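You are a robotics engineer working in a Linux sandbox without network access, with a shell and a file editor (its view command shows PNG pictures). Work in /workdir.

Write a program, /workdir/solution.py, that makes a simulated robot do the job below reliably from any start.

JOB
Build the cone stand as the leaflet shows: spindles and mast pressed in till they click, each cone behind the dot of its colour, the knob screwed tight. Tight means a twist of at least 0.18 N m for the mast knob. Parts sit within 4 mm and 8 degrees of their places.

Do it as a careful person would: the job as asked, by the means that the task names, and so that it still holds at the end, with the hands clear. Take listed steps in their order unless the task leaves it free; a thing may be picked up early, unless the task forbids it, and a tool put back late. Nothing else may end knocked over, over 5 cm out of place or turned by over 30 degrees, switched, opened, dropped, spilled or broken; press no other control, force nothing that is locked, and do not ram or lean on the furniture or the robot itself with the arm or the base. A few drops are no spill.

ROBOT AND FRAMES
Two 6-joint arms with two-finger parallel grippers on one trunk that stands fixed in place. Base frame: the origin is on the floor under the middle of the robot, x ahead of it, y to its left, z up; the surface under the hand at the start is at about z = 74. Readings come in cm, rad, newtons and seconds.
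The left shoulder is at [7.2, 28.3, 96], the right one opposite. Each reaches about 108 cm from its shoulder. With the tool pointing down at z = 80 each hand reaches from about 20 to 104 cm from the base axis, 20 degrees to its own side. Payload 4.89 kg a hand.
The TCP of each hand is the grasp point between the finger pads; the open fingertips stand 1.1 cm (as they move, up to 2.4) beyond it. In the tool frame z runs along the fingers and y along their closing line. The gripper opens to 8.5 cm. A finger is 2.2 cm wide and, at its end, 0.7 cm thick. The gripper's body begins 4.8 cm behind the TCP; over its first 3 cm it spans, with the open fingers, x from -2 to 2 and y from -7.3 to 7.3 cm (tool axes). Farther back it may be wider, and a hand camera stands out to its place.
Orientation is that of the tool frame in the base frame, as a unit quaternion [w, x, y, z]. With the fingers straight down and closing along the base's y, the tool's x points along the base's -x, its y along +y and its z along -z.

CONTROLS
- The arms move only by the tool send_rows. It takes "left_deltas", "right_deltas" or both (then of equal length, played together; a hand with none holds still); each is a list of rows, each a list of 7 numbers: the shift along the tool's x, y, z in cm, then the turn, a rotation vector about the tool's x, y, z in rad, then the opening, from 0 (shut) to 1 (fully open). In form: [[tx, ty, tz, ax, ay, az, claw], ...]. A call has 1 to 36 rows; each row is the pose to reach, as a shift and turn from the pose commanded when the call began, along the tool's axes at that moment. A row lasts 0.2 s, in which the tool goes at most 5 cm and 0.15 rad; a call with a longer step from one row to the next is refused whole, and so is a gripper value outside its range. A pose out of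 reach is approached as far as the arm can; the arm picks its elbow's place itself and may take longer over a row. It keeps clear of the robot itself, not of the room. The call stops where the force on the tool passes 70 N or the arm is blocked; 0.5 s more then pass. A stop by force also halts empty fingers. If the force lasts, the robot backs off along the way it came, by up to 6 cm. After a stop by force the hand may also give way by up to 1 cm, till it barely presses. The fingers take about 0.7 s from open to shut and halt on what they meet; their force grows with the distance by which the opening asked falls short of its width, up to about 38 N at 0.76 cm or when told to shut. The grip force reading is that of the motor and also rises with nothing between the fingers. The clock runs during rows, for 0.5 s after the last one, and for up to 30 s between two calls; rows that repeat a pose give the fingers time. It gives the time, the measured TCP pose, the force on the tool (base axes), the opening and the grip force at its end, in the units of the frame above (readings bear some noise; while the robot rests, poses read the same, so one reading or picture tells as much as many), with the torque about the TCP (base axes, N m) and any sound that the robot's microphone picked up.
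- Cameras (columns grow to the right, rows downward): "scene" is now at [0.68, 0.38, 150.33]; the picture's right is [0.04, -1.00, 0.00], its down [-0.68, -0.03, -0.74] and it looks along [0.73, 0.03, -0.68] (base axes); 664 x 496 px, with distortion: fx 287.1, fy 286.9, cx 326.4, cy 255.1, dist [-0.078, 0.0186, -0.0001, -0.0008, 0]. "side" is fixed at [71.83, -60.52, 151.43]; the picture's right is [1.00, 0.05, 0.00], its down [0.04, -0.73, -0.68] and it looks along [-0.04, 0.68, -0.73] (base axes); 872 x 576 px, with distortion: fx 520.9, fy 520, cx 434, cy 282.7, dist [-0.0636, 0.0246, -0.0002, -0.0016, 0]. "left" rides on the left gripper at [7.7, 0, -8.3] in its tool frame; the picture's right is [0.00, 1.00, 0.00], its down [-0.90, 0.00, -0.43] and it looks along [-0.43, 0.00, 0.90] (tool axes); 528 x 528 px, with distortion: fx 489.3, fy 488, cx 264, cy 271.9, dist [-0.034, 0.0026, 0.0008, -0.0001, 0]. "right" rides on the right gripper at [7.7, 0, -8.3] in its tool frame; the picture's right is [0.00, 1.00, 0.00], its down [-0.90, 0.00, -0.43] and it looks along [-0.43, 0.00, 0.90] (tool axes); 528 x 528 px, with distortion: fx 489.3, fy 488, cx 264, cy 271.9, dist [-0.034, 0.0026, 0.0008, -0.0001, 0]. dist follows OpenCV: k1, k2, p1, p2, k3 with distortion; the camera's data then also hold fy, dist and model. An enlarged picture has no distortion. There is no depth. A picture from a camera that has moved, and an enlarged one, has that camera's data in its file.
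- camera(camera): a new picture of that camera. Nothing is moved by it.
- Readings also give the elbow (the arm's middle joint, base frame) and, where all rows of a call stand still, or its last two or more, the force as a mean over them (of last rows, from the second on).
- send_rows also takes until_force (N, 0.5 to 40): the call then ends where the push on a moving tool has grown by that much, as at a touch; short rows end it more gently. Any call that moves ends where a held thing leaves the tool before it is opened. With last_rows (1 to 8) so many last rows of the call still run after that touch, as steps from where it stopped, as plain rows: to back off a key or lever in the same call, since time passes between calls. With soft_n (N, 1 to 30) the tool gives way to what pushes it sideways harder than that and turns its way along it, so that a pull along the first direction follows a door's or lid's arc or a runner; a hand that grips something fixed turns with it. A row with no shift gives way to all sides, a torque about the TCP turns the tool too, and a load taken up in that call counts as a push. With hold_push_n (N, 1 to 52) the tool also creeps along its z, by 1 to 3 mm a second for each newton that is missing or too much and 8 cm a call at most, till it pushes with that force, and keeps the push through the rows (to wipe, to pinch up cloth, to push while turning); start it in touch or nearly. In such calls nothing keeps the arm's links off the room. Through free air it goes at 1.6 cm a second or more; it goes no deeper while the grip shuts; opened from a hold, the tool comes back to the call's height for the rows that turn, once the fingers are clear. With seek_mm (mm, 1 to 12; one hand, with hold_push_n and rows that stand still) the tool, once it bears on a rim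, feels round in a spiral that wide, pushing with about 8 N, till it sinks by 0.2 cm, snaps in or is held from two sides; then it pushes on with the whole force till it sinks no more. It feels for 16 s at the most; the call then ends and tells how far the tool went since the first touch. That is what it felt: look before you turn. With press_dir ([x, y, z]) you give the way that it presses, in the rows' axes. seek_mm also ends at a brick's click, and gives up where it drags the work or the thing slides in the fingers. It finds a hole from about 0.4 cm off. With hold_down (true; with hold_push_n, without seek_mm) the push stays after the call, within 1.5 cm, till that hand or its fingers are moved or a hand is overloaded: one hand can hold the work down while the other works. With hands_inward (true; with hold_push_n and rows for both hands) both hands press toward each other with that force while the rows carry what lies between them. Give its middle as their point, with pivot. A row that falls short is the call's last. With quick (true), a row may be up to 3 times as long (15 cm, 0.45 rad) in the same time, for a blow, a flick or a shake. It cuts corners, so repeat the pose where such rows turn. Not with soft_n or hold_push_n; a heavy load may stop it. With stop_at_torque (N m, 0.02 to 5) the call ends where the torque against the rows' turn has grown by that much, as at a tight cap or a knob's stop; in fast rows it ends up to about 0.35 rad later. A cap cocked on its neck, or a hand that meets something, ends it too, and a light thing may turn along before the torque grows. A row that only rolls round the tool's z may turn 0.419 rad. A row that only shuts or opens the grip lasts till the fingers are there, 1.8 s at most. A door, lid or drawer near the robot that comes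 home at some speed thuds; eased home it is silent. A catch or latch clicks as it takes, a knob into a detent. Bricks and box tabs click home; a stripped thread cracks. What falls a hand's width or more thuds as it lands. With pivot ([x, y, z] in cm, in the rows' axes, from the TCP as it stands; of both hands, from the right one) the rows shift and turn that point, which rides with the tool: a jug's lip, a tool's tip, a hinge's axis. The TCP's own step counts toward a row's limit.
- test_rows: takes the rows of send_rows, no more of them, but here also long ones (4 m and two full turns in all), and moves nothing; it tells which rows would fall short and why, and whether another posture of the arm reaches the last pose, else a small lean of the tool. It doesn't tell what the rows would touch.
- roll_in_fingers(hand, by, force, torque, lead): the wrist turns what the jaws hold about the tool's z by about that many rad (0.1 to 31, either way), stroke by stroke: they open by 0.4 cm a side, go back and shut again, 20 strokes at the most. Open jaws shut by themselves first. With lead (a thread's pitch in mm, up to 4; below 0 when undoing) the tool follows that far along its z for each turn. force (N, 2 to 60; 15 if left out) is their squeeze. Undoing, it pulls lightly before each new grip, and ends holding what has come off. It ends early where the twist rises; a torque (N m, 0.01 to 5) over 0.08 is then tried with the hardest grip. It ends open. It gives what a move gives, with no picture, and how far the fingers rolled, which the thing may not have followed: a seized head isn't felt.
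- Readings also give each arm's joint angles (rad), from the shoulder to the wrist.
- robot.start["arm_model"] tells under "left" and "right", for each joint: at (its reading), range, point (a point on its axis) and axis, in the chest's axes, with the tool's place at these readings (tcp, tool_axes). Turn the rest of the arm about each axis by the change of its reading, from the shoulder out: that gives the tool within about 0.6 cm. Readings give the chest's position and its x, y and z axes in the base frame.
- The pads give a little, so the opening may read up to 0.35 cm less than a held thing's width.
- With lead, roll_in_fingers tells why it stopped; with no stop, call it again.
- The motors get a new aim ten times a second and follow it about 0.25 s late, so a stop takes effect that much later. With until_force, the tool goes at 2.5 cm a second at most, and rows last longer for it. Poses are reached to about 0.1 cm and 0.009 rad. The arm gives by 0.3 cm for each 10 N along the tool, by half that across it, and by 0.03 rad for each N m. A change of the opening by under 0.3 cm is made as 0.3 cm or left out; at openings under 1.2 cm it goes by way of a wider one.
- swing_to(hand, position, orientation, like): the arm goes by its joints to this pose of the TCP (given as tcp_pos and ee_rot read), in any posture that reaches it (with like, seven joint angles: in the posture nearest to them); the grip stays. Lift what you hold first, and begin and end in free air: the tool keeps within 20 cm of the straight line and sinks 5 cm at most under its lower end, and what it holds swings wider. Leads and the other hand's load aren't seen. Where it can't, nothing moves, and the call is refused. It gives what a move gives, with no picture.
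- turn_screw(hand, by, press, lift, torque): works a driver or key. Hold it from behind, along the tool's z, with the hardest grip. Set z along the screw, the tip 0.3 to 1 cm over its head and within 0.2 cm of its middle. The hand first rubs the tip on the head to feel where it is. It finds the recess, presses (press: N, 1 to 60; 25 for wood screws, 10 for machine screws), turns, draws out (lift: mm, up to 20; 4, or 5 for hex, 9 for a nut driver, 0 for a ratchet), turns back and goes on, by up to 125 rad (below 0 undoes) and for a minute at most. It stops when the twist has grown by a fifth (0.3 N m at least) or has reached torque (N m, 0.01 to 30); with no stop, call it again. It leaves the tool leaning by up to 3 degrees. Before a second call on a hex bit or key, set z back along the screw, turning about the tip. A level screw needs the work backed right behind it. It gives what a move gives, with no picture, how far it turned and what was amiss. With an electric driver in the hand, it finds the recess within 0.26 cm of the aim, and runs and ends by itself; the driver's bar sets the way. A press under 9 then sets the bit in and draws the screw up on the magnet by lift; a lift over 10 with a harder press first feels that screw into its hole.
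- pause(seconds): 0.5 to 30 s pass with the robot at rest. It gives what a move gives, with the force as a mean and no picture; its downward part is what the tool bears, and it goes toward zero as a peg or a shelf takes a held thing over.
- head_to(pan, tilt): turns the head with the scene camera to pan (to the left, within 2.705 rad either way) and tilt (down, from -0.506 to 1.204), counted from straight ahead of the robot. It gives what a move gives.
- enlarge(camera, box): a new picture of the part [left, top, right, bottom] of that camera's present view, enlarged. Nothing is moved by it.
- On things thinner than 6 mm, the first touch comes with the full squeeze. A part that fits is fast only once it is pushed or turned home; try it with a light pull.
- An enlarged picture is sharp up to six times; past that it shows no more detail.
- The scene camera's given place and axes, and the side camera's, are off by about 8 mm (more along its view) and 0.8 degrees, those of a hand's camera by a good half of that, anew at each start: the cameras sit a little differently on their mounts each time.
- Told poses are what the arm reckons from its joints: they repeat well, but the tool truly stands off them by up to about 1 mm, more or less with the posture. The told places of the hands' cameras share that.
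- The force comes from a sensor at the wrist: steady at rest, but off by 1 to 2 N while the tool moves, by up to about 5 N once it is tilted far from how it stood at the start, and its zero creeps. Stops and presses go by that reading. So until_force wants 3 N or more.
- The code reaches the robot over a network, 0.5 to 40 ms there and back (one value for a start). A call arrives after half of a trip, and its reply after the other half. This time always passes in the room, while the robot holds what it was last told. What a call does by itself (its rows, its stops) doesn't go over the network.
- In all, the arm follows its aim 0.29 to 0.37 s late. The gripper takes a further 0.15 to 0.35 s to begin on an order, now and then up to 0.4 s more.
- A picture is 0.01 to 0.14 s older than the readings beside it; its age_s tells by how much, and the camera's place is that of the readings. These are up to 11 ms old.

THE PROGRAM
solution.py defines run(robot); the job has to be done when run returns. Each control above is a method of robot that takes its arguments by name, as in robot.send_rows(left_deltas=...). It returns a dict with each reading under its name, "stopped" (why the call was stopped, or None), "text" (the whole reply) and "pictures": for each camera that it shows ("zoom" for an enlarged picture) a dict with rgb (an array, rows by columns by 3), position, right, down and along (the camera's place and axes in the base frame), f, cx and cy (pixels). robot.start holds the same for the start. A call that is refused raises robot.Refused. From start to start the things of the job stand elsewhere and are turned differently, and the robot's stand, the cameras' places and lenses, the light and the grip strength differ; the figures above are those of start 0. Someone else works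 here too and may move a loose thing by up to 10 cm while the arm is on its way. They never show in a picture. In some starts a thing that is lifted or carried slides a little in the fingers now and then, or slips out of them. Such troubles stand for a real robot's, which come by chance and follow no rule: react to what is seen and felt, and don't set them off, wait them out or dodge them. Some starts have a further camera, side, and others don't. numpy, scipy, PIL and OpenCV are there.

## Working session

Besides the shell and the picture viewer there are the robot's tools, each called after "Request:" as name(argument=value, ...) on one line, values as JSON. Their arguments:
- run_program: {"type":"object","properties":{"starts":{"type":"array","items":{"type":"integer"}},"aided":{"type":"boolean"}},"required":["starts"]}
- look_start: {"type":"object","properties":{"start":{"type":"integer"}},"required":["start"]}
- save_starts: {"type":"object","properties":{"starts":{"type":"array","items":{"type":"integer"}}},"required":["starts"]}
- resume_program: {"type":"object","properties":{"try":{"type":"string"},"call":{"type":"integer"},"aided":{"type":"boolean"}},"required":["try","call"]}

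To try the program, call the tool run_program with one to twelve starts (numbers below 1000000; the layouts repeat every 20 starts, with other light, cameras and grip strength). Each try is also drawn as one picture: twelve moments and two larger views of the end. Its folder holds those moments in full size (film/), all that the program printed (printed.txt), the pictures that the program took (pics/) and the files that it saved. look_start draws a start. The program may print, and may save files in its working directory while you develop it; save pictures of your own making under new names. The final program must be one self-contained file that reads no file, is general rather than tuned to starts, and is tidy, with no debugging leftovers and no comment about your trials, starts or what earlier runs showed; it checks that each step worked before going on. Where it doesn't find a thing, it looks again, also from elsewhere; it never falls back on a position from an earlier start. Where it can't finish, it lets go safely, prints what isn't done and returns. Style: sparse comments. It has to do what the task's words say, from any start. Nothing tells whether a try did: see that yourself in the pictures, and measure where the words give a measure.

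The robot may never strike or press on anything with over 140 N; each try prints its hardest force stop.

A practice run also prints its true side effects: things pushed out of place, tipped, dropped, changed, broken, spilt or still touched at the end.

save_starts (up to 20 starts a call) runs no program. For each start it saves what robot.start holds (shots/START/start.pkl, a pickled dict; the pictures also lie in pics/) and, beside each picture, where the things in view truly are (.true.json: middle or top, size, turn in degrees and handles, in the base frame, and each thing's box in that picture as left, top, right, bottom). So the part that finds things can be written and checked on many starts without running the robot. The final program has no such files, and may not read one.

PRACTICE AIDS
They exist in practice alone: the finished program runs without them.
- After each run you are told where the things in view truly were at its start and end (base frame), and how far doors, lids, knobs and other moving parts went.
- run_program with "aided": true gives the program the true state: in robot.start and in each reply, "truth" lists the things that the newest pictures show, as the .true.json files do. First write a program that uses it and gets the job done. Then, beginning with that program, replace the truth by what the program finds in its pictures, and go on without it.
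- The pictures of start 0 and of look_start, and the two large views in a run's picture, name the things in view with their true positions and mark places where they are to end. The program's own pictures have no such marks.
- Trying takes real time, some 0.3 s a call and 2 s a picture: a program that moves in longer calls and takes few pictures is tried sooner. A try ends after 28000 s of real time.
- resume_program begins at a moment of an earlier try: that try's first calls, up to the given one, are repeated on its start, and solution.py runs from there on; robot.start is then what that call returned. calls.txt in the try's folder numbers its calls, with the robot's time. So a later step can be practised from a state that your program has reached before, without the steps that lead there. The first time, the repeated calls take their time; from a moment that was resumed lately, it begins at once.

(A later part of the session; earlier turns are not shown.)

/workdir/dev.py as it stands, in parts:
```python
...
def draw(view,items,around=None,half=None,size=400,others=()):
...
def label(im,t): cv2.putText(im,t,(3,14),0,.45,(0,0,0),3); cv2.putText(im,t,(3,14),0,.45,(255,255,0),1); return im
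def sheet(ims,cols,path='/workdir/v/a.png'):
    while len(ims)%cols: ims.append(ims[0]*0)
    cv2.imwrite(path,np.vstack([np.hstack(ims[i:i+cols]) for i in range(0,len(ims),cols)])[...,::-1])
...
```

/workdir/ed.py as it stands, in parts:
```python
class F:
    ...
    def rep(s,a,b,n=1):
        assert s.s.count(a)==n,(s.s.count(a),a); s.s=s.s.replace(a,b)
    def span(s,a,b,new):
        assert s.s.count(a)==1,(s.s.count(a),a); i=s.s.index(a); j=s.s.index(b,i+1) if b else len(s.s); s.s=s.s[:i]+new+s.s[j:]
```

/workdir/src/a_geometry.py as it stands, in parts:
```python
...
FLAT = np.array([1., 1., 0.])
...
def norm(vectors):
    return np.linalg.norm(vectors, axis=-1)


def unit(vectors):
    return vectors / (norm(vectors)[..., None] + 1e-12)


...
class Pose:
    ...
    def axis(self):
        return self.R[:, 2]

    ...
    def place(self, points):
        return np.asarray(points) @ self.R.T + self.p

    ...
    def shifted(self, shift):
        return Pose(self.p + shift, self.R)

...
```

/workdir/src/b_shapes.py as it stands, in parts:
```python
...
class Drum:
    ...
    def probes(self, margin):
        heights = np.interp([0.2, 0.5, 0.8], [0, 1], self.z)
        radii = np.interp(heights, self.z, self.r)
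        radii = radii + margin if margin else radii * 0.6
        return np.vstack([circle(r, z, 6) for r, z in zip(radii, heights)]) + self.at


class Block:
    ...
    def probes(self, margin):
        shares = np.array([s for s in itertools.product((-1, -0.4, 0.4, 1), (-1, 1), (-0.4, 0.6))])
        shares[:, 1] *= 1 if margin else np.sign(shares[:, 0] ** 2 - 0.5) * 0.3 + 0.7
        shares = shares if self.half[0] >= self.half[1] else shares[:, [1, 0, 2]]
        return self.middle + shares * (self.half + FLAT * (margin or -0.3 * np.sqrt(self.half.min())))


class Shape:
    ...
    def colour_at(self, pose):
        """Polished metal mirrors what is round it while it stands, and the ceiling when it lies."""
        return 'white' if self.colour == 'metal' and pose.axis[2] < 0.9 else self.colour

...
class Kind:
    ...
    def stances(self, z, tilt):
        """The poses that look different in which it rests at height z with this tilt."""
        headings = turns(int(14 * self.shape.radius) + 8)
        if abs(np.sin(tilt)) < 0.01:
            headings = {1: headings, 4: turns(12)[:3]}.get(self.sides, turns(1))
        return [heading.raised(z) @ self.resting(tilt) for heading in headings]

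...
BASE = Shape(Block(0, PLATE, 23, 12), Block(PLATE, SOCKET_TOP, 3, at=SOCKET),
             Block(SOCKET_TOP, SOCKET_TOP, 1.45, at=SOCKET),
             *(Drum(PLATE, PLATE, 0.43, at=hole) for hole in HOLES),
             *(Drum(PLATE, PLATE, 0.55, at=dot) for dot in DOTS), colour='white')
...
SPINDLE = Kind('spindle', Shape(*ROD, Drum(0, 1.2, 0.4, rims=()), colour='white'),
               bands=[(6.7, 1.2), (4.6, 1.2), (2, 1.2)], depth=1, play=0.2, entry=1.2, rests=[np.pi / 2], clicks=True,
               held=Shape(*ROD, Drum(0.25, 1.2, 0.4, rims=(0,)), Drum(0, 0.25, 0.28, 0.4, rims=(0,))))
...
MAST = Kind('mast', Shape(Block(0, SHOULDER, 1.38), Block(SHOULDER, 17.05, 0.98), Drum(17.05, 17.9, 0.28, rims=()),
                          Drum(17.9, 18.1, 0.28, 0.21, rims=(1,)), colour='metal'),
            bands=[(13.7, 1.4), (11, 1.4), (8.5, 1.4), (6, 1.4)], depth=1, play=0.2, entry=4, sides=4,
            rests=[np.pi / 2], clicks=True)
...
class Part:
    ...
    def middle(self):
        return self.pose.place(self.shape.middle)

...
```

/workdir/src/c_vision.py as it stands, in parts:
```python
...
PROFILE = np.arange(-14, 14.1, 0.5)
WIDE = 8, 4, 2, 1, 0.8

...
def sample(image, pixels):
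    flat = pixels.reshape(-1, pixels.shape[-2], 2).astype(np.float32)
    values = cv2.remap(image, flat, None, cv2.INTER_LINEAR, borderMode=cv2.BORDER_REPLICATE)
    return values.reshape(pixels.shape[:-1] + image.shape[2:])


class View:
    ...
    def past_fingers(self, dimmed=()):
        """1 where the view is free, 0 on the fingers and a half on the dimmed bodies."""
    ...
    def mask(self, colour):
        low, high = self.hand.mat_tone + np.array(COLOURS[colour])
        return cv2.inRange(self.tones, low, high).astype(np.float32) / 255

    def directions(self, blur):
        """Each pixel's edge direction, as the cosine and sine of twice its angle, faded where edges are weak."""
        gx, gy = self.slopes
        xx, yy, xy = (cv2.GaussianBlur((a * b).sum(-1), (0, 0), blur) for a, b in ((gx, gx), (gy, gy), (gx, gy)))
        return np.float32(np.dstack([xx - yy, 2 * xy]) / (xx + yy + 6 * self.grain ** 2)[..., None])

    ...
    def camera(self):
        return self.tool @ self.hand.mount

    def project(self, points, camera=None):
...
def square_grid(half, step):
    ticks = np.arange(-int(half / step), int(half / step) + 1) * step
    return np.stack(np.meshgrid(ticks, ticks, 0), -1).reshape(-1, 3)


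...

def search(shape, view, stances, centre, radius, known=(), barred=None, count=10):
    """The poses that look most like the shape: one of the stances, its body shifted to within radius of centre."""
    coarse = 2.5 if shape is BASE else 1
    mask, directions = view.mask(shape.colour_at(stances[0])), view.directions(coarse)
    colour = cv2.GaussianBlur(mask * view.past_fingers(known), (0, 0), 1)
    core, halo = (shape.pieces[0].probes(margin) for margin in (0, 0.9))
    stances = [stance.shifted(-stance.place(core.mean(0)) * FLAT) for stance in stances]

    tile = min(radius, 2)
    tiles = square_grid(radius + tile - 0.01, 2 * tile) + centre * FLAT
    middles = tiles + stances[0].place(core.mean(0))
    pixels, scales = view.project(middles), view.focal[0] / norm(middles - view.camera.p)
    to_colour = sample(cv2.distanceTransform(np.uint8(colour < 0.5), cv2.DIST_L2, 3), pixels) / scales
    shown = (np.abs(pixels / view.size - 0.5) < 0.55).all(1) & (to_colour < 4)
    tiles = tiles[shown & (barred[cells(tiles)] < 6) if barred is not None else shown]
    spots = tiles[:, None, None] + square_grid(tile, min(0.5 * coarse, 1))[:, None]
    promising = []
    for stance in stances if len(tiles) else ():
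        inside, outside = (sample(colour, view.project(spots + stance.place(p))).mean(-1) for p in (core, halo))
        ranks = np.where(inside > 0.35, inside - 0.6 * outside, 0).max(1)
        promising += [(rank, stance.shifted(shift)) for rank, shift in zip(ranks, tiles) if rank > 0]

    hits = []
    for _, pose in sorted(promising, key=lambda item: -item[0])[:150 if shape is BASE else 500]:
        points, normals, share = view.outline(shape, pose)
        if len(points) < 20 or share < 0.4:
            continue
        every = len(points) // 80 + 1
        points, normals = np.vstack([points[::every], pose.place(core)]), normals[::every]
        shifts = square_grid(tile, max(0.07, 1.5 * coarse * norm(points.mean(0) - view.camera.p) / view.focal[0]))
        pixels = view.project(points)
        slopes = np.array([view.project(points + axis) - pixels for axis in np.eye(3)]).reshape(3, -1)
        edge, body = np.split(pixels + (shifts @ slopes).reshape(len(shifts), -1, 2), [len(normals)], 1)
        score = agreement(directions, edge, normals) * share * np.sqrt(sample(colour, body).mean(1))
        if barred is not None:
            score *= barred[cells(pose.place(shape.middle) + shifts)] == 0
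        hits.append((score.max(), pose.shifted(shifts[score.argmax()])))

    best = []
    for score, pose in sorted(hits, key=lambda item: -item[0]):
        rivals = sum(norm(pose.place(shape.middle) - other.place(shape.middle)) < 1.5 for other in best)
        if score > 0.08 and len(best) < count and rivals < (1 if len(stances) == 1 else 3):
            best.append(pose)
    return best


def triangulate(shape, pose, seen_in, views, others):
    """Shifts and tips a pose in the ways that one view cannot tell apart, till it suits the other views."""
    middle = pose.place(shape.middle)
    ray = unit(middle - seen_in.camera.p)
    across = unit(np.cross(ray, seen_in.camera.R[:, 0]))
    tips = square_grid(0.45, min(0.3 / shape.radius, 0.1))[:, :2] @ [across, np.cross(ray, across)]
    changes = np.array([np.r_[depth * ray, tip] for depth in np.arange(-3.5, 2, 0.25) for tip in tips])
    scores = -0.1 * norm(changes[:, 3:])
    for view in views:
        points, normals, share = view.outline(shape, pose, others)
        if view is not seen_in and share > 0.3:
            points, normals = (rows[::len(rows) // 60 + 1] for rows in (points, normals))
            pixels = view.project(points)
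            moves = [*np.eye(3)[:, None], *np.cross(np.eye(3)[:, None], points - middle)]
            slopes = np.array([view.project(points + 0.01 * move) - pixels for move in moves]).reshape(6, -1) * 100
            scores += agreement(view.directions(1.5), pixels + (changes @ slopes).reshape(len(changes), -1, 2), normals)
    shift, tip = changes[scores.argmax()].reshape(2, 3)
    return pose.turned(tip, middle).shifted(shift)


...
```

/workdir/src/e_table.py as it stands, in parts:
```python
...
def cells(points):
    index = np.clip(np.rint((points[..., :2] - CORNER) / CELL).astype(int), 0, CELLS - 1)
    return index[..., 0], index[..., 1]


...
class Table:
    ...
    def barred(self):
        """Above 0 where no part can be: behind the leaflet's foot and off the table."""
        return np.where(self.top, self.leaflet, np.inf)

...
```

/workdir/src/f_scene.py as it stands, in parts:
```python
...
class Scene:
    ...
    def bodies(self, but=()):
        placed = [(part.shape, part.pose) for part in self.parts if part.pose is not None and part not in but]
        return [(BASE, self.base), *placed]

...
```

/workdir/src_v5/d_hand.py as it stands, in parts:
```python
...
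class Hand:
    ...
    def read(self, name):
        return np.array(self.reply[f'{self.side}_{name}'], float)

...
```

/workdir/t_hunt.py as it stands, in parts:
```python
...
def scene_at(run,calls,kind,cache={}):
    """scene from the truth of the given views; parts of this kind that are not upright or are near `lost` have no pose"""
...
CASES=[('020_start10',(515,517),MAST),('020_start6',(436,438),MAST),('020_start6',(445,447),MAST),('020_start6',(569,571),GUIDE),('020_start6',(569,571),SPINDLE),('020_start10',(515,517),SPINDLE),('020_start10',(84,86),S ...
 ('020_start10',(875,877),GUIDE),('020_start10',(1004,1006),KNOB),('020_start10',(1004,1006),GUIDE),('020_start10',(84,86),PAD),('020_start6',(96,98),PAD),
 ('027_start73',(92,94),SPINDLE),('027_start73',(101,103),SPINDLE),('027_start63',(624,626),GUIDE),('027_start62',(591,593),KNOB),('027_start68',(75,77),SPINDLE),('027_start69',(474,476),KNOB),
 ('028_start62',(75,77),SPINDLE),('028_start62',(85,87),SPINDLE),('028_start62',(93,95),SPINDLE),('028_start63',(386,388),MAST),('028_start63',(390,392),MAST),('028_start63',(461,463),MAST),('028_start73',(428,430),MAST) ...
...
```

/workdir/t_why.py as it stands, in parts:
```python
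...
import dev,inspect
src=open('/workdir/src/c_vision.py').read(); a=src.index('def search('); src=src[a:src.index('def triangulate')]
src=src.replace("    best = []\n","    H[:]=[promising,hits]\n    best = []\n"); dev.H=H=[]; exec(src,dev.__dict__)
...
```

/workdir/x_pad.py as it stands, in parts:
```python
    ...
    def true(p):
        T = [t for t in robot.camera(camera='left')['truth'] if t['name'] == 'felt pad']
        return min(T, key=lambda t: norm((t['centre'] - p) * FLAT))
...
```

```bash
cd /workdir && rm -rf src_v6 && cp -r src src_v6 && cat ed.py && python3 - <<'E'
from ed import F
with F('c') as f:
    f.rep("""    promising = []
    for stance in stances if len(tiles) else ():
        inside, outside = (sample(colour, view.project(spots + stance.place(p))).mean(-1) for p in (core, halo))
        ranks = np.where(inside > 0.35, inside - 0.6 * outside, 0).max(1)
        promising += [(rank, stance.shifted(shift)) for rank, shift in zip(ranks, tiles) if rank > 0]
""","""    lying_rod = stances[0].axis[2] < 0.9 and shape.middle[2] > 4 * np.ptp(core[:, 0]) / 2 + 2
    promising, trend = [], view.directions(5) if lying_rod else None
    for stance in stances if len(tiles) else ():
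        body, surround = (view.project(spots + stance.place(points)) for points in (core, halo))
        inside = sample(colour, body).mean(-1)
        ranks = inside - 0.6 * sample(colour, surround).mean(-1)
        if lying_rod:
            x, y = unit(view.project(middles + stance.axis) - view.project(middles)).T
            ranks += (sample(trend, body).mean(-2) * np.c_[y * y - x * x, -2 * x * y][:, None]).sum(-1) * ALIGN
        ranks = np.where(inside > 0.35, ranks, 0).max(1)
        promising += [(rank, stance.shifted(shift)) for rank, shift in zip(ranks, tiles) if rank > 0]
""")
    f.rep("""    spots = tiles[:, None, None] + square_grid""","""    middles = tiles + stances[0].place(core.mean(0))
    spots = tiles[:, None, None] + square_grid""")
    f.rep("""    lying_rod = stances[0].axis[2] < 0.9 and shape.middle[2] > 4 * np.ptp(core[:, 0]) / 2 + 2
""","""    lying_rod = stances[0].axis[2] < 0.9 and shape in (SPINDLE.shape, MAST.shape)
""")
    f.rep("WIDE = 8,","ALIGN = 1.0\nWIDE = 8,")
E
cat > t_rank.py <<'E'
from dev import *
import dev,t_hunt
from t_hunt import scene_at,CASES
_s=open('/workdir/src/c_vision.py').read(); _s=_s[_s.index('def search'):_s.index('def triangulate')]
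_s=_s.replace("    best = []\n","    DUMP[:]=[promising,hits]\n    best = []\n"); dev.DUMP=[]; exec(_s,dev.__dict__)
for k in map(int,sys.argv[1:]):
    run,calls,kind=CASES[k]; sc,views,true=scene_at(run,calls,kind); T=true[0]; c=np.array(T['centre']); shape=kind.shape
    tilt=min([np.pi/2,.8,1.2],key=lambda t:abs(t-np.radians(min(T['tilt'],180-T['tilt']))))
    for v in views:
        st=kind.stances(sc.table.z+.6,tilt); t=time.time()
        best=dev.search(shape,v,st,c+[3,2,0],22,sc.bodies(),sc.table.barred); pro,hits=dev.DUMP
        def d(p): return norm(v.project(p.place(shape.middle))-v.project(c))*norm(c-v.camera.p)/489
        def head(p): a=np.degrees(np.arctan2(p.axis[1],p.axis[0]))-T['yaw']; return abs((a+90)%180-90)
        pro=sorted(pro,key=lambda i:-i[0]); hits=sorted(hits,key=lambda i:-i[0])
        print(k,kind.name,T['tilt'],'prom',len(pro),'cut%.2f'%pro[min(499,len(pro)-1)][0],[(i,round(float(r),2)) for i,(r,p) in enumerate(pro) if d(p)<3.5 and head(p)<6][:3],'hits',[(i,round(float(r),2)) for i,(r,p) in enumerate(hits) if d(p)<1.2][:2],'best',[i for i,p in enumerate(best) if d(p)<1.2],'top%.2f'%hits[0][0],'%.1fs'%(time.time()-t),flush=True)
E
export OMP_NUM_THREADS=1; python3 t_rank.py 19 20 21 22 23 24 25 26
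```

```text
class F:
    def __init__(s,name):
        import glob; s.p=glob.glob('/workdir/src/%s*'%name)[0] if len(name)==1 else '/workdir/'+name; s.s=open(s.p).read()
    def __enter__(s): return s
    def __exit__(s,t,*a):
        if t is None: open(s.p,'w').write(s.s)
    def rep(s,a,b,n=1):
        assert s.s.count(a)==n,(s.s.count(a),a); s.s=s.s.replace(a,b)
    def span(s,a,b,new):
        assert s.s.count(a)==1,(s.s.count(a),a); i=s.s.index(a); j=s.s.index(b,i+1) if b else len(s.s); s.s=s.s[:i]+new+s.s[j:]
19 spindle 90 prom 3139 cut1.02 [(223, 1.21), (250, 1.19), (689, 0.88)] hits [] best [] top0.37 1.6s
19 spindle 90 prom 2788 cut1.03 [(490, 1.03), (509, 1.02), (520, 1.01)] hits [(10, 0.24), (23, 0.22)] best [] top0.32 1.5s
20 spindle 90 prom 3202 cut0.97 [(209, 1.22), (235, 1.2), (590, 0.91)] hits [(19, 0.24), (23, 0.23)] best [] top0.35 1.7s
20 spindle 90 prom 3242 cut0.98 [(189, 1.2), (190, 1.2), (201, 1.2)] hits [(4, 0.24), (5, 0.24)] best [4, 5] top0.27 1.7s
21 spindle 90 prom 2885 cut0.96 [(207, 1.17), (225, 1.16), (503, 0.96)] hits [(31, 0.22), (56, 0.19)] best [] top0.37 1.6s
21 spindle 90 prom 3336 cut0.98 [(234, 1.16), (268, 1.13), (655, 0.85)] hits [(2, 0.32), (7, 0.29)] best [2, 7, 8] top0.36 1.6s
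22 mast 67 prom 5380 cut1.04 [(238, 1.17), (270, 1.15), (321, 1.12)] hits [(0, 0.36), (5, 0.27)] best [0, 4, 6] top0.36 2.4s
22 mast 67 prom 5829 cut1.07 [(119, 1.28), (166, 1.25), (167, 1.25)] hits [(43, 0.2), (53, 0.19)] best [] top0.28 2.4s
23 mast 67 prom 5150 cut1.02 [(311, 1.14), (312, 1.14), (346, 1.11)] hits [(0, 0.32), (1, 0.28)] best [0, 1, 4] top0.32 2.4s
23 mast 67 prom 5176 cut1.06 [(304, 1.18), (307, 1.18), (310, 1.18)] hits [(47, 0.2), (54, 0.19)] best [] top0.31 2.5s
24 mast 67 prom 5004 cut0.93 [(154, 1.16), (179, 1.12), (194, 1.11)] hits [(0, 0.41), (1, 0.29)] best [0, 1, 2] top0.41 2.4s
24 mast 67 prom 4615 cut1.00 [(284, 1.11), (303, 1.09), (304, 1.08)] hits [(5, 0.26), (7, 0.24)] best [5, 7] top0.30 2.2s
25 mast 90 prom 5902 cut0.98 [(3648, 0.44), (3649, 0.44), (4158, 0.37)] hits [(0, 0.3), (1, 0.28)] best [0, 1, 3] top0.30 2.3s
25 mast 90 prom 5908 cut0.97 [(3060, 0.5), (3061, 0.5), (3244, 0.48)] hits [(3, 0.46), (7, 0.37)] best [3, 5] top0.49 2.5s
26 mast 90 prom 5924 cut0.97 [(3636, 0.43), (3637, 0.43), (4070, 0.37)] hits [(0, 0.27), (1, 0.27)] best [0, 1, 4] top0.27 2.3s
26 mast 90 prom 5892 cut0.97 [(3080, 0.5), (3081, 0.5), (3334, 0.47)] hits [(3, 0.44), (7, 0.38)] best [3, 5] top0.48 2.5s
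```

```bash
cd /workdir && cat >> t_rank.py <<'E'
        IMS.append(label(draw(v,[(shape,p) for p in best],None,None,500),str(k)))
sheet(IMS,3)
E
sed -i 's/^for k in map/IMS=[]\nfor k in map/' t_rank.py; OMP_NUM_THREADS=1 python3 t_rank.py 19 21 22 >/dev/null
```

```text
(no output)
```

View /workdir/v/a.png

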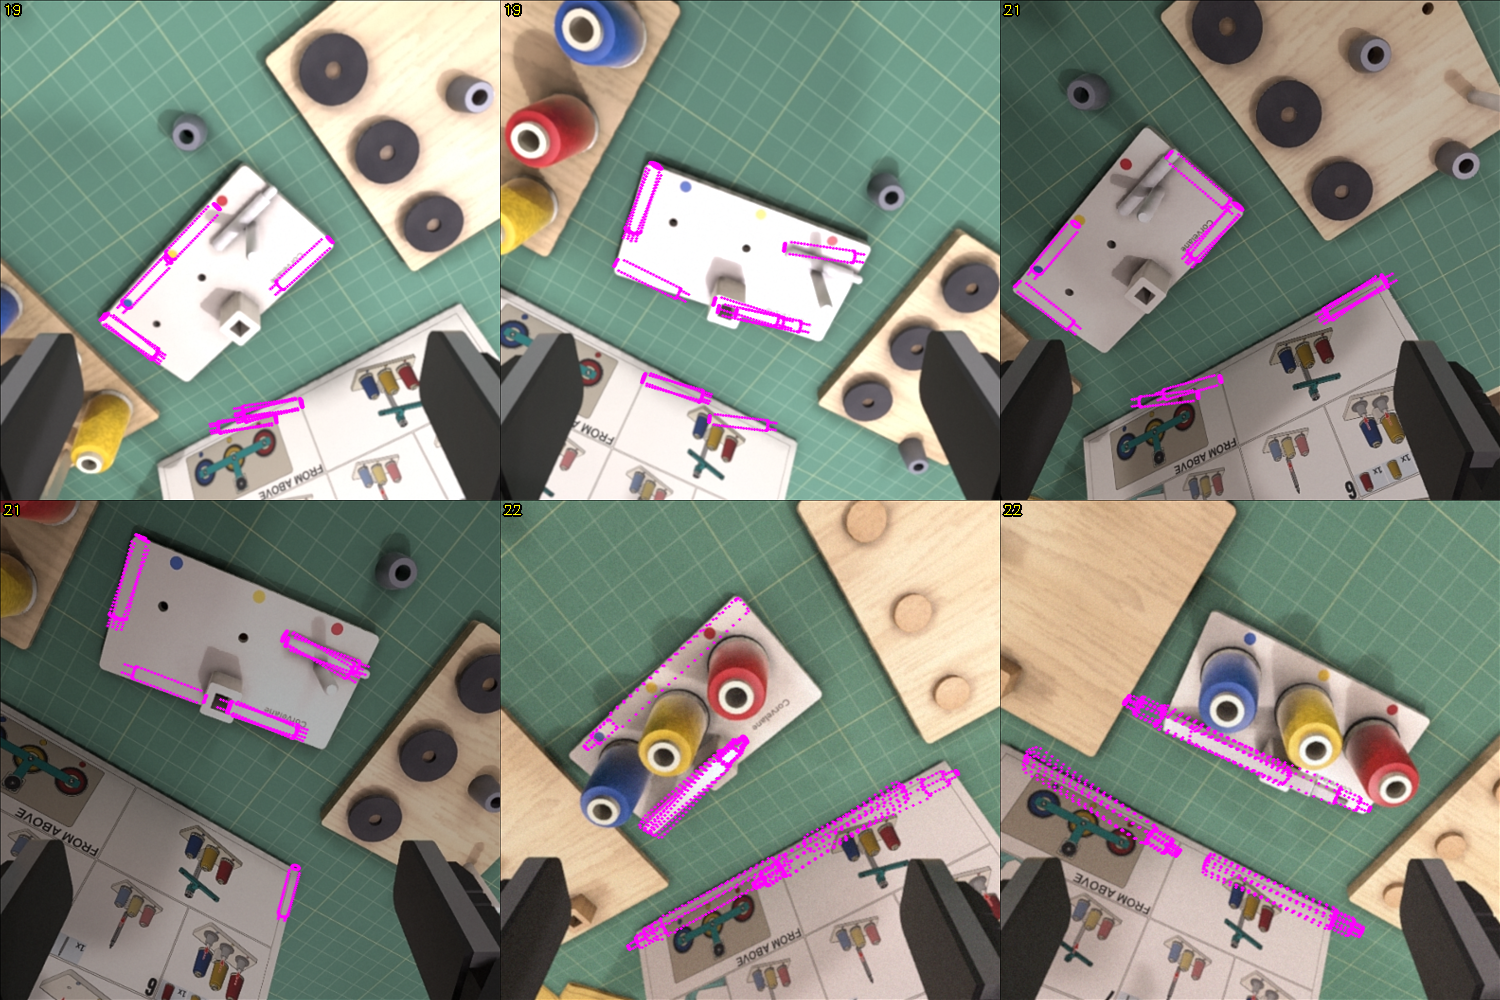

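```bash
cd /workdir && python3 - <<'E'
from ed import F
with F('c') as f:
    f.rep("""    mask, directions = view.mask(shape.colour_at(stances[0])), view.directions(coarse)
    colour = cv2.GaussianBlur(mask * view.past_fingers(known), (0, 0), 1)
""","""    free = view.past_fingers(known)
    colour = cv2.GaussianBlur(view.mask(shape.colour_at(stances[0])) * free, (0, 0), 1)
    explained = cv2.morphologyEx(free, cv2.MORPH_GRADIENT, np.ones((KK, KK))) == 0.5
    directions = view.directions(coarse) * ~explained[..., None]
""")
    f.rep("ALIGN = 1.0\n","ALIGN = 1.0\nKK = 8\n")
E
export OMP_NUM_THREADS=1; python3 t_rank.py 19 20 21 22 23 24 25 26 | cut -c1-200
```

```text
19 spindle 90 prom 3139 cut1.02 [(223, 1.21), (250, 1.19), (689, 0.88)] hits [(33, 0.16)] best [] top0.36 1.6s
19 spindle 90 prom 2788 cut1.03 [(490, 1.03), (509, 1.02), (520, 1.01)] hits [(7, 0.23), (10, 0.22)] best [6, 9] top0.32 1.5s
20 spindle 90 prom 3202 cut0.97 [(209, 1.22), (235, 1.2), (590, 0.91)] hits [(16, 0.21), (20, 0.2)] best [] top0.35 1.7s
20 spindle 90 prom 3242 cut0.98 [(189, 1.2), (190, 1.2), (201, 1.2)] hits [(1, 0.25), (4, 0.24)] best [1, 4, 6] top0.27 1.8s
21 spindle 90 prom 2885 cut0.96 [(207, 1.17), (225, 1.16), (503, 0.96)] hits [(53, 0.13), (55, 0.13)] best [] top0.37 1.7s
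21 spindle 90 prom 3336 cut0.98 [(234, 1.16), (268, 1.13), (655, 0.85)] hits [(0, 0.31), (2, 0.28)] best [0, 2, 3] top0.31 1.8s
22 mast 67 prom 5380 cut1.04 [(238, 1.17), (270, 1.15), (321, 1.12)] hits [(0, 0.3), (7, 0.25)] best [0, 5, 6] top0.30 2.5s
22 mast 67 prom 5829 cut1.07 [(119, 1.28), (166, 1.25), (167, 1.25)] hits [(137, 0.12), (167, 0.11)] best [] top0.28 2.8s
23 mast 67 prom 5150 cut1.02 [(311, 1.14), (312, 1.14), (346, 1.11)] hits [(0, 0.3), (1, 0.29)] best [0, 1, 4] top0.30 2.8s
23 mast 67 prom 5176 cut1.06 [(304, 1.18), (307, 1.18), (310, 1.18)] hits [(48, 0.18), (79, 0.16)] best [] top0.28 2.8s
24 mast 67 prom 5004 cut0.93 [(154, 1.16), (179, 1.12), (194, 1.11)] hits [(0, 0.35), (1, 0.28)] best [0, 1, 4] top0.35 2.8s
24 mast 67 prom 4615 cut1.00 [(284, 1.11), (303, 1.09), (304, 1.08)] hits [(2, 0.26), (5, 0.24)] best [2, 5] top0.29 2.4s
25 mast 90 prom 5902 cut0.98 [(3648, 0.44), (3649, 0.44), (4158, 0.37)] hits [(0, 0.29), (2, 0.27)] best [0, 2, 3] top0.29 3.0s
25 mast 90 prom 5908 cut0.97 [(3060, 0.5), (3061, 0.5), (3244, 0.48)] hits [(2, 0.46), (6, 0.37)] best [2, 5] top0.49 3.0s
26 mast 90 prom 5924 cut0.97 [(3636, 0.43), (3637, 0.43), (4070, 0.37)] hits [(0, 0.27), (3, 0.26)] best [0, 3, 6] top0.27 2.7s
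26 mast 90 prom 5892 cut0.97 [(3080, 0.5), (3081, 0.5), (3334, 0.47)] hits [(3, 0.44), (6, 0.38)] best [3, 5] top0.48 2.8s
```

View /workdir/v/a.png

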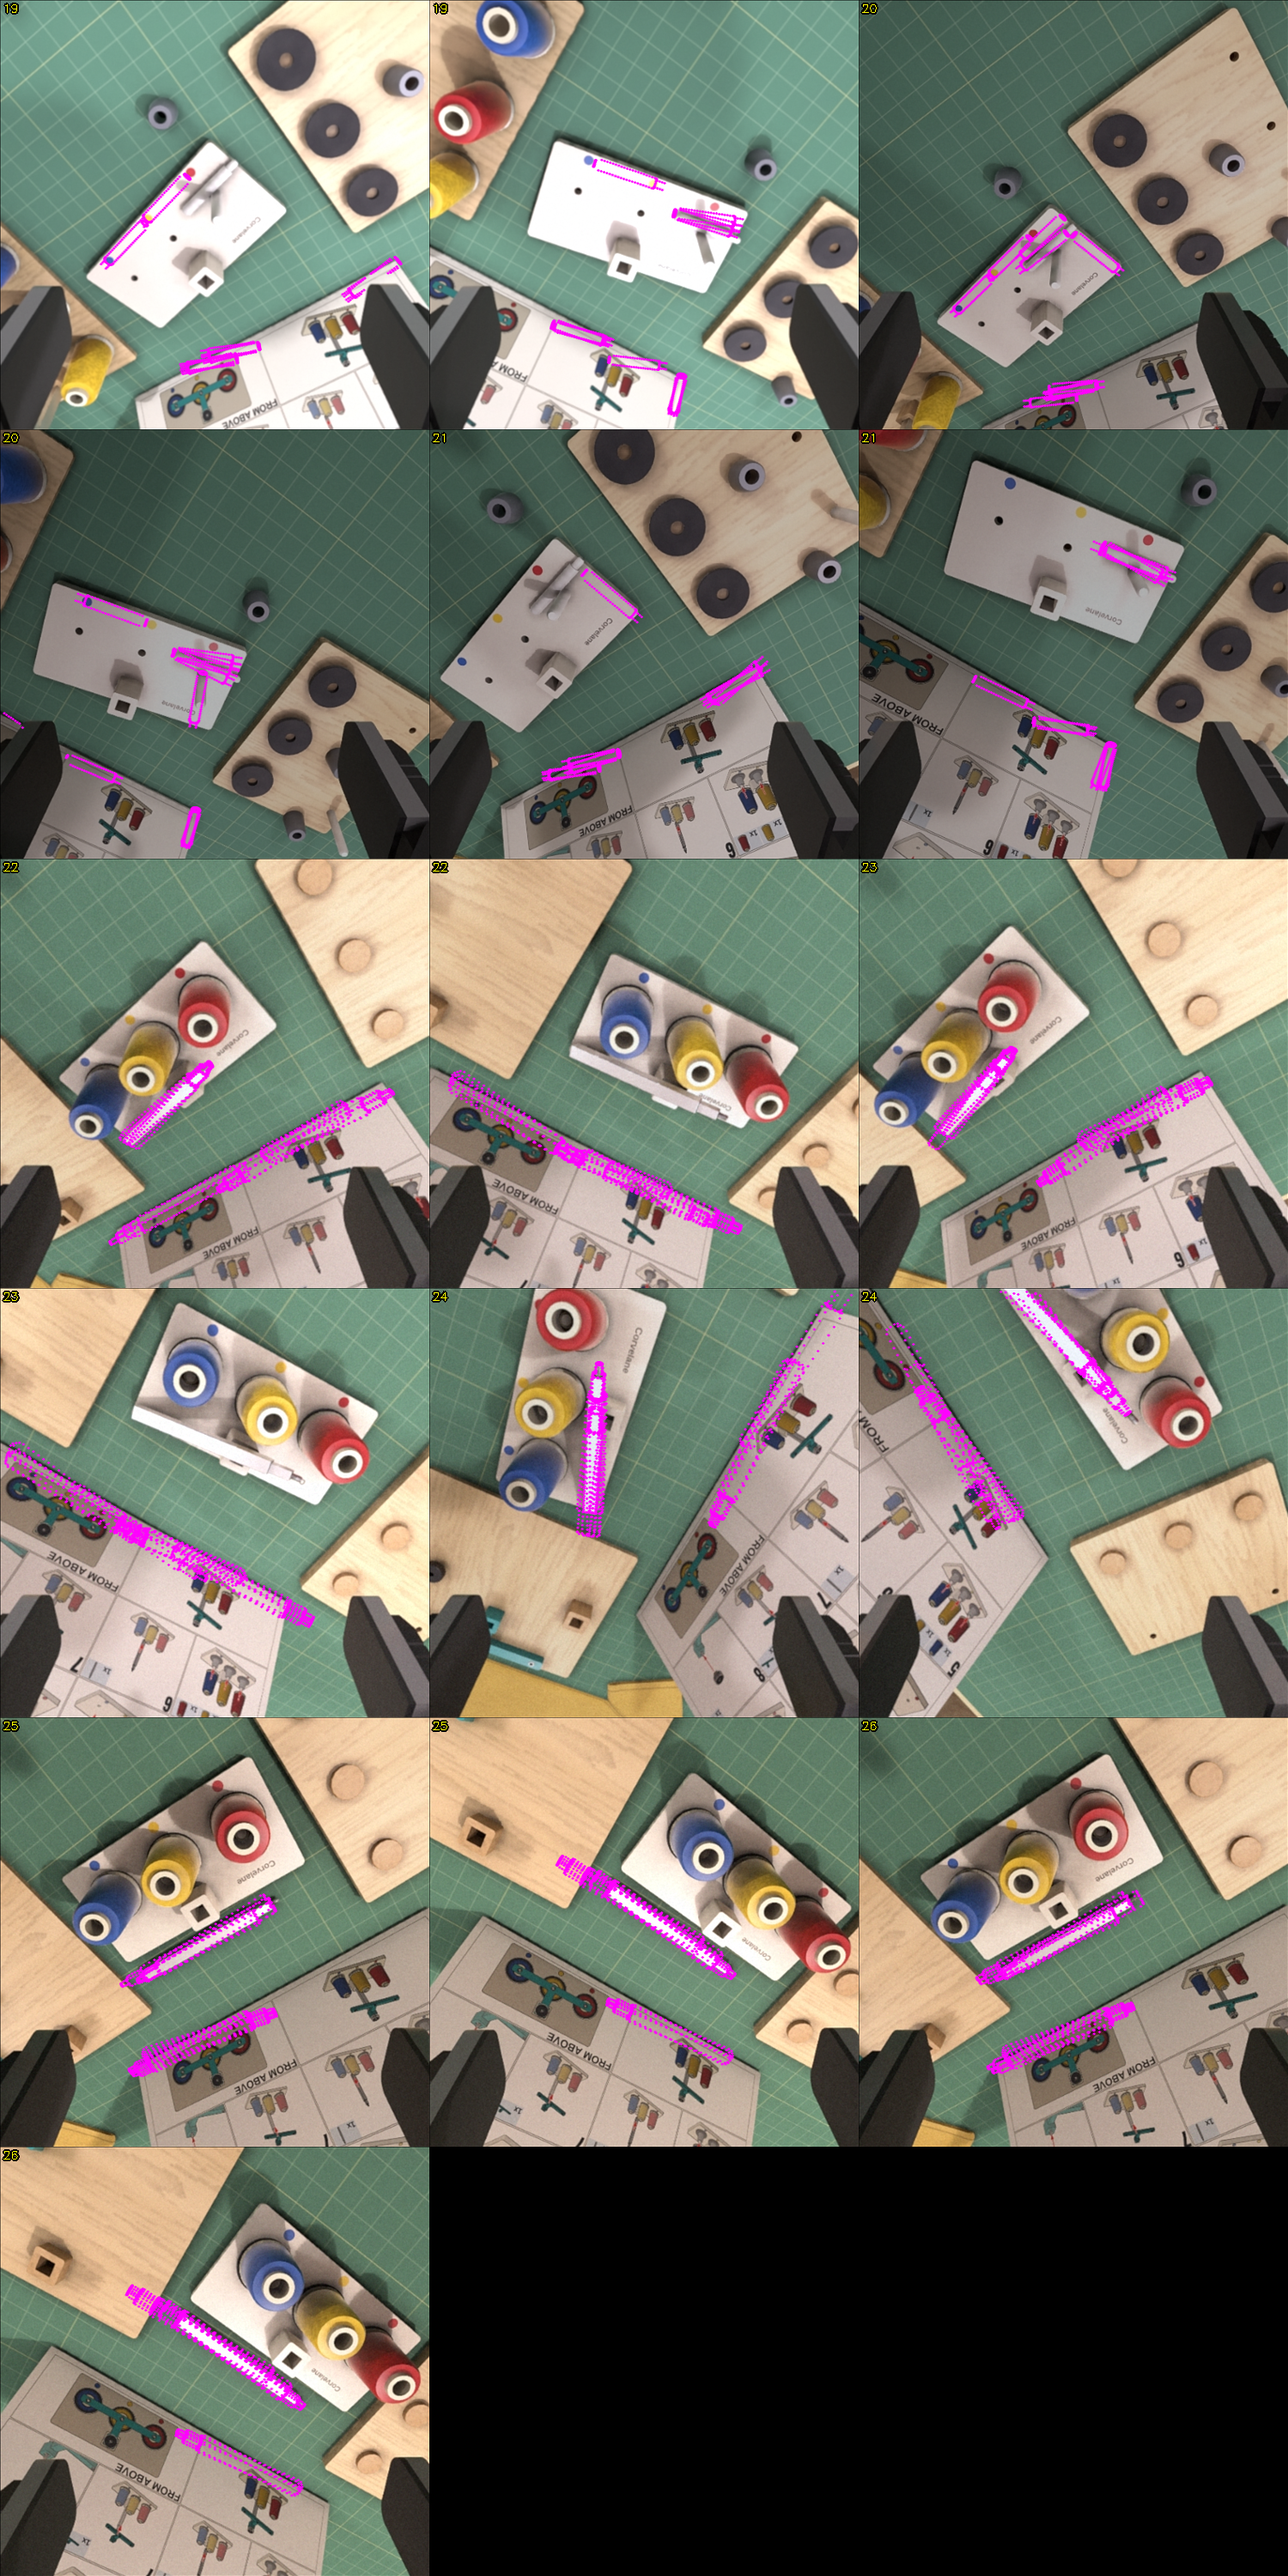

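```bash
cd /workdir && export OMP_NUM_THREADS=1; (TH=1 OUT=a python3 t_hunt.py 19 20 21 25 26 24 > /tmp/a.txt 2>&1 &  TH=1 OUT=b python3 t_hunt.py 22 23 > /tmp/b.txt 2>&1; wait); cat /tmp/a.txt /tmp/b.txt
```

```text
19 028_start62 spindle tilt [90] [None] 45s
       |  F s0.14 r0.31/0.19 f0.18/0.11 n2 d6.9 ax1.00  F s0.14 r0.31/0.19 f0.18/0.11 n2 d6.9 ax1.00
20 028_start62 spindle tilt [90] [None] 44s
       T s0.26 r0.36/0.23 f0.44/0.18 n2 d0.3 ax-0.00  |  F s0.18 r0.48/0.10 f0.32/0.05 n2 d2.2 ax0.70  F s0.18 r0.40/0.37 f0.14/0.12 n2 d5.9 ax0.07
21 028_start62 spindle tilt [90] [0.15] 40s
       T s0.38 r0.58/0.35 f0.56/0.24 n2 d0.2 ax-0.00  |  F s0.26 r0.49/0.38 f0.29/0.20 n2 d15.3 ax1.00  F s0.26 r0.49/0.38 f0.29/0.20 n2 d15.3 ax1.00
25 028_start73 mast tilt [90] [0.12] 10s
       T s0.36 r0.55/0.26 f0.54/0.25 n2 d0.1 ax-0.00  |  F s0.29 r0.53/0.47 f0.28/0.21 n2 d3.0 ax-0.00  F s0.29 r0.53/0.47 f0.27/0.21 n2 d3.0 ax-0.00
26 028_start73 mast tilt [90] [0.14] 10s
       T s0.50 r0.53/0.26 f0.60/0.28 n2 d0.1 ax0.00  |  F s0.36 r0.53/0.47 f0.29/0.23 n2 d3.1 ax-0.00  F s0.35 r0.53/0.47 f0.29/0.23 n2 d3.1 ax-0.00
24 028_start63 mast tilt [67] [0.14] 30s
       T s0.41 r0.58/0.54 f0.44/0.36 n2 d0.1 ax0.36  |  F s0.24 r0.31/0.23 f0.31/0.27 n2 d3.4 ax0.36  F s0.24 r0.31/0.24 f0.31/0.27 n2 d3.4 ax0.36
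22 028_start63 mast tilt [67] [0.14] 35s
       T s0.44 r0.58/0.45 f0.52/0.40 n2 d0.1 ax0.40  |  F s0.32 r0.57/0.56 f0.34/0.17 n2 d3.4 ax0.27  F s0.32 r0.57/0.56 f0.34/0.17 n2 d3.4 ax0.27
23 028_start63 mast tilt [67] [0.11] 31s
       T s0.44 r0.50/0.45 f0.52/0.44 n2 d0.1 ax0.40  |  F s0.23 r0.29/0.23 f0.30/0.25 n2 d3.2 ax0.39  F s0.23 r0.28/0.23 f0.30/0.26 n2 d3.2 ax0.39
```

```bash
cd /workdir && python3 - <<'E'
from ed import F
with F('c') as f:
    f.rep("ALIGN = 1.0\nKK = 8\n","")
    f.span("def search(","    hits = []\n",'''def shortlist(shape, view, colour, stances, tiles, shifts):
    """The stances on the tiles, the most promising first: by their colour and, for a lying rod, by edges along it."""
    core, halo = (shape.pieces[0].probes(margin) for margin in (0, 0.9))
    trend = view.directions(5) if shape in (SPINDLE.shape, MAST.shape) and stances[0].axis[2] < 0.9 else None
    spots, ranked = tiles[:, None, None] + shifts[:, None], []
    for stance in stances if len(tiles) else ():
        body, surround = (view.project(spots + stance.place(points)) for points in (core, halo))
        inside = sample(colour, body).mean(-1)
        ranks = inside - 0.6 * sample(colour, surround).mean(-1)
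        if trend is not None:
            x, y = unit(view.project(tiles + stance.p + stance.axis) - view.project(tiles + stance.p)).T
            ranks += (sample(trend, body).mean(-2) * np.c_[y * y - x * x, -2 * x * y][:, None]).sum(-1)
        ranks = np.where(inside > 0.35, ranks, 0).max(1)
        ranked += [(rank, stance.shifted(tile)) for rank, tile in zip(ranks, tiles) if rank > 0]
    return [pose for _, pose in sorted(ranked, key=first, reverse=True)]


def search(shape, view, stances, centre, radius, known=(), barred=None, count=10):
    """The poses that look most like the shape: one of the stances, its body shifted to within radius of centre."""
    coarse, free, core = 2.5 if shape is BASE else 1, view.past_fingers(known), shape.pieces[0].probes(0)
    colour = cv2.GaussianBlur(view.mask(shape.colour_at(stances[0])) * free, (0, 0), 1)
    known_outlines = cv2.morphologyEx(free, cv2.MORPH_GRADIENT, np.ones((8, 8))) == 0.5
    directions = view.directions(coarse) * ~known_outlines[..., None]
    stances = [stance.shifted(-stance.place(core.mean(0)) * FLAT) for stance in stances]

    tile = min(radius, 2)
    tiles = square_grid(radius + tile - 0.01, 2 * tile) + centre * FLAT
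    middles = tiles + stances[0].place(core.mean(0))
    pixels, scales = view.project(middles), view.focal[0] / norm(middles - view.camera.p)
    to_colour = sample(cv2.distanceTransform(np.uint8(colour < 0.5), cv2.DIST_L2, 3), pixels) / scales
    shown = (np.abs(pixels / view.size - 0.5) < 0.55).all(1) & (to_colour < 4)
    tiles = tiles[shown & (barred[cells(tiles)] < 6) if barred is not None else shown]
    promising = shortlist(shape, view, colour, stances, tiles, square_grid(tile, min(0.5 * coarse, 1)))

''')
    f.rep("    for _, pose in sorted(promising, key=lambda item: -item[0])[:150 if shape is BASE else 500]:","    for pose in promising[:150 if shape is BASE else 500]:")
    f.rep("sorted(hits, key=lambda item: -item[0])","sorted(hits, key=first, reverse=True)")
E
cat t_stock.py; cat x_pop.py | head -30; cat mk.py
```

```text
from dev import *
for run in sys.argv[1:]:
    if not os.path.exists(run+'/rec.pkl'): continue
    b,V,T=runviews(run); t=time.time(); s=record(run)[0].get('truth') or []
    if len(s)==16: T=truths(s)
    b.scene.take_stock(b.views,b.close); sc=b.scene
    print(run[5:],' | '.join('%s %s'%(kind.name[:6],' '.join('-' if p.pose is None else '%.1f'%min([norm((p.middle-tt['centre'])[:2]) for _,sh,po,tt in T if sh is kind.shape],default=99) for p in sc.parts if p.kind is kind)) for kind in KIT),'%.0fs'%(time.time()-t),flush=True)
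import numpy as np
def run(robot):
    L=open('log.txt','w')
    def S(rows,o,**k):
        r=robot.send_rows(right_deltas=[list(map(float,x))+[o] for x in rows],**k)
        return r,' '.join(l[7:] for l in r['text'].split('\n') if l.startswith('heard'))
    def roll(a,n): return [(0,0,0,0,0,x) for x in np.linspace(0,a,n+1)[1:]]
    def regrip(back=0):
        r,h=S([(0,)*6],.46); r,_=S([(0,0,-.3,0,0,0)]*2,.46)
        if back: r,_=S(roll(-back,int(abs(back)/.4)+1)+roll(-back,1),.46)
        r,_=S([(0,0,r['right_tcp_pos'][2]-95.95,0,0,0)]*3,.46); r,h2=S([(0,)*6],0); return h+h2
    regrip(3.)
    for press,step in (6,.06),(3.5,.06),(5,.06),(7.5,.06),(6,.15),(3.5,.15),(5,.15),(7.5,.15),(6,.06):
        r,h=S([(0,)*6]*3,0,hold_push_n=press,hold_down=True); z0=r['right_tcp_pos'][2]; out=[]; a=0
        while r['right_torque'][2]<.25 and a<1.5:
            r,h=S([(0,0,0,0,0,step)]*3,0,hold_push_n=press,hold_down=True); a+=step
            out.append('%.2f/%.0f/%.0f%s'%(r['right_torque'][2],r['right_wrist_force'][2],np.hypot(*r['right_wrist_force'][:2]),h.upper()))
        dz=r['right_tcp_pos'][2]-z0; h1=regrip()
        r,h=S([(0,)*6]*3,0,hold_push_n=6,hold_down=True); r,h2=S(roll(-.9,12),0,hold_push_n=6); h3=regrip(a-.9)
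        print(press,step,*out,'dz %.2f'%dz,'| open',h1,'| undo',h2,h3,file=L,flush=True)
import glob,sys
s=''.join(open(f).read() for f in sorted(glob.glob('/workdir/src/*.py')))
if 'final' not in sys.argv:
    s+=open('/workdir/devtail.py').read()
    for a in sys.argv[1:]:
        if a.startswith('only='): s+='\n_st=B.fill\nB.fill=lambda s,p: _st(s,p) if p[0][0] in (%s,) else None\n'%a[5:]
        if a.startswith('add='): s+=open('/workdir/'+a[4:]).read()
open('/workdir/solution.py','w').write(s); compile(s,'solution.py','exec'); print(s.count('\n'),'lines')
```

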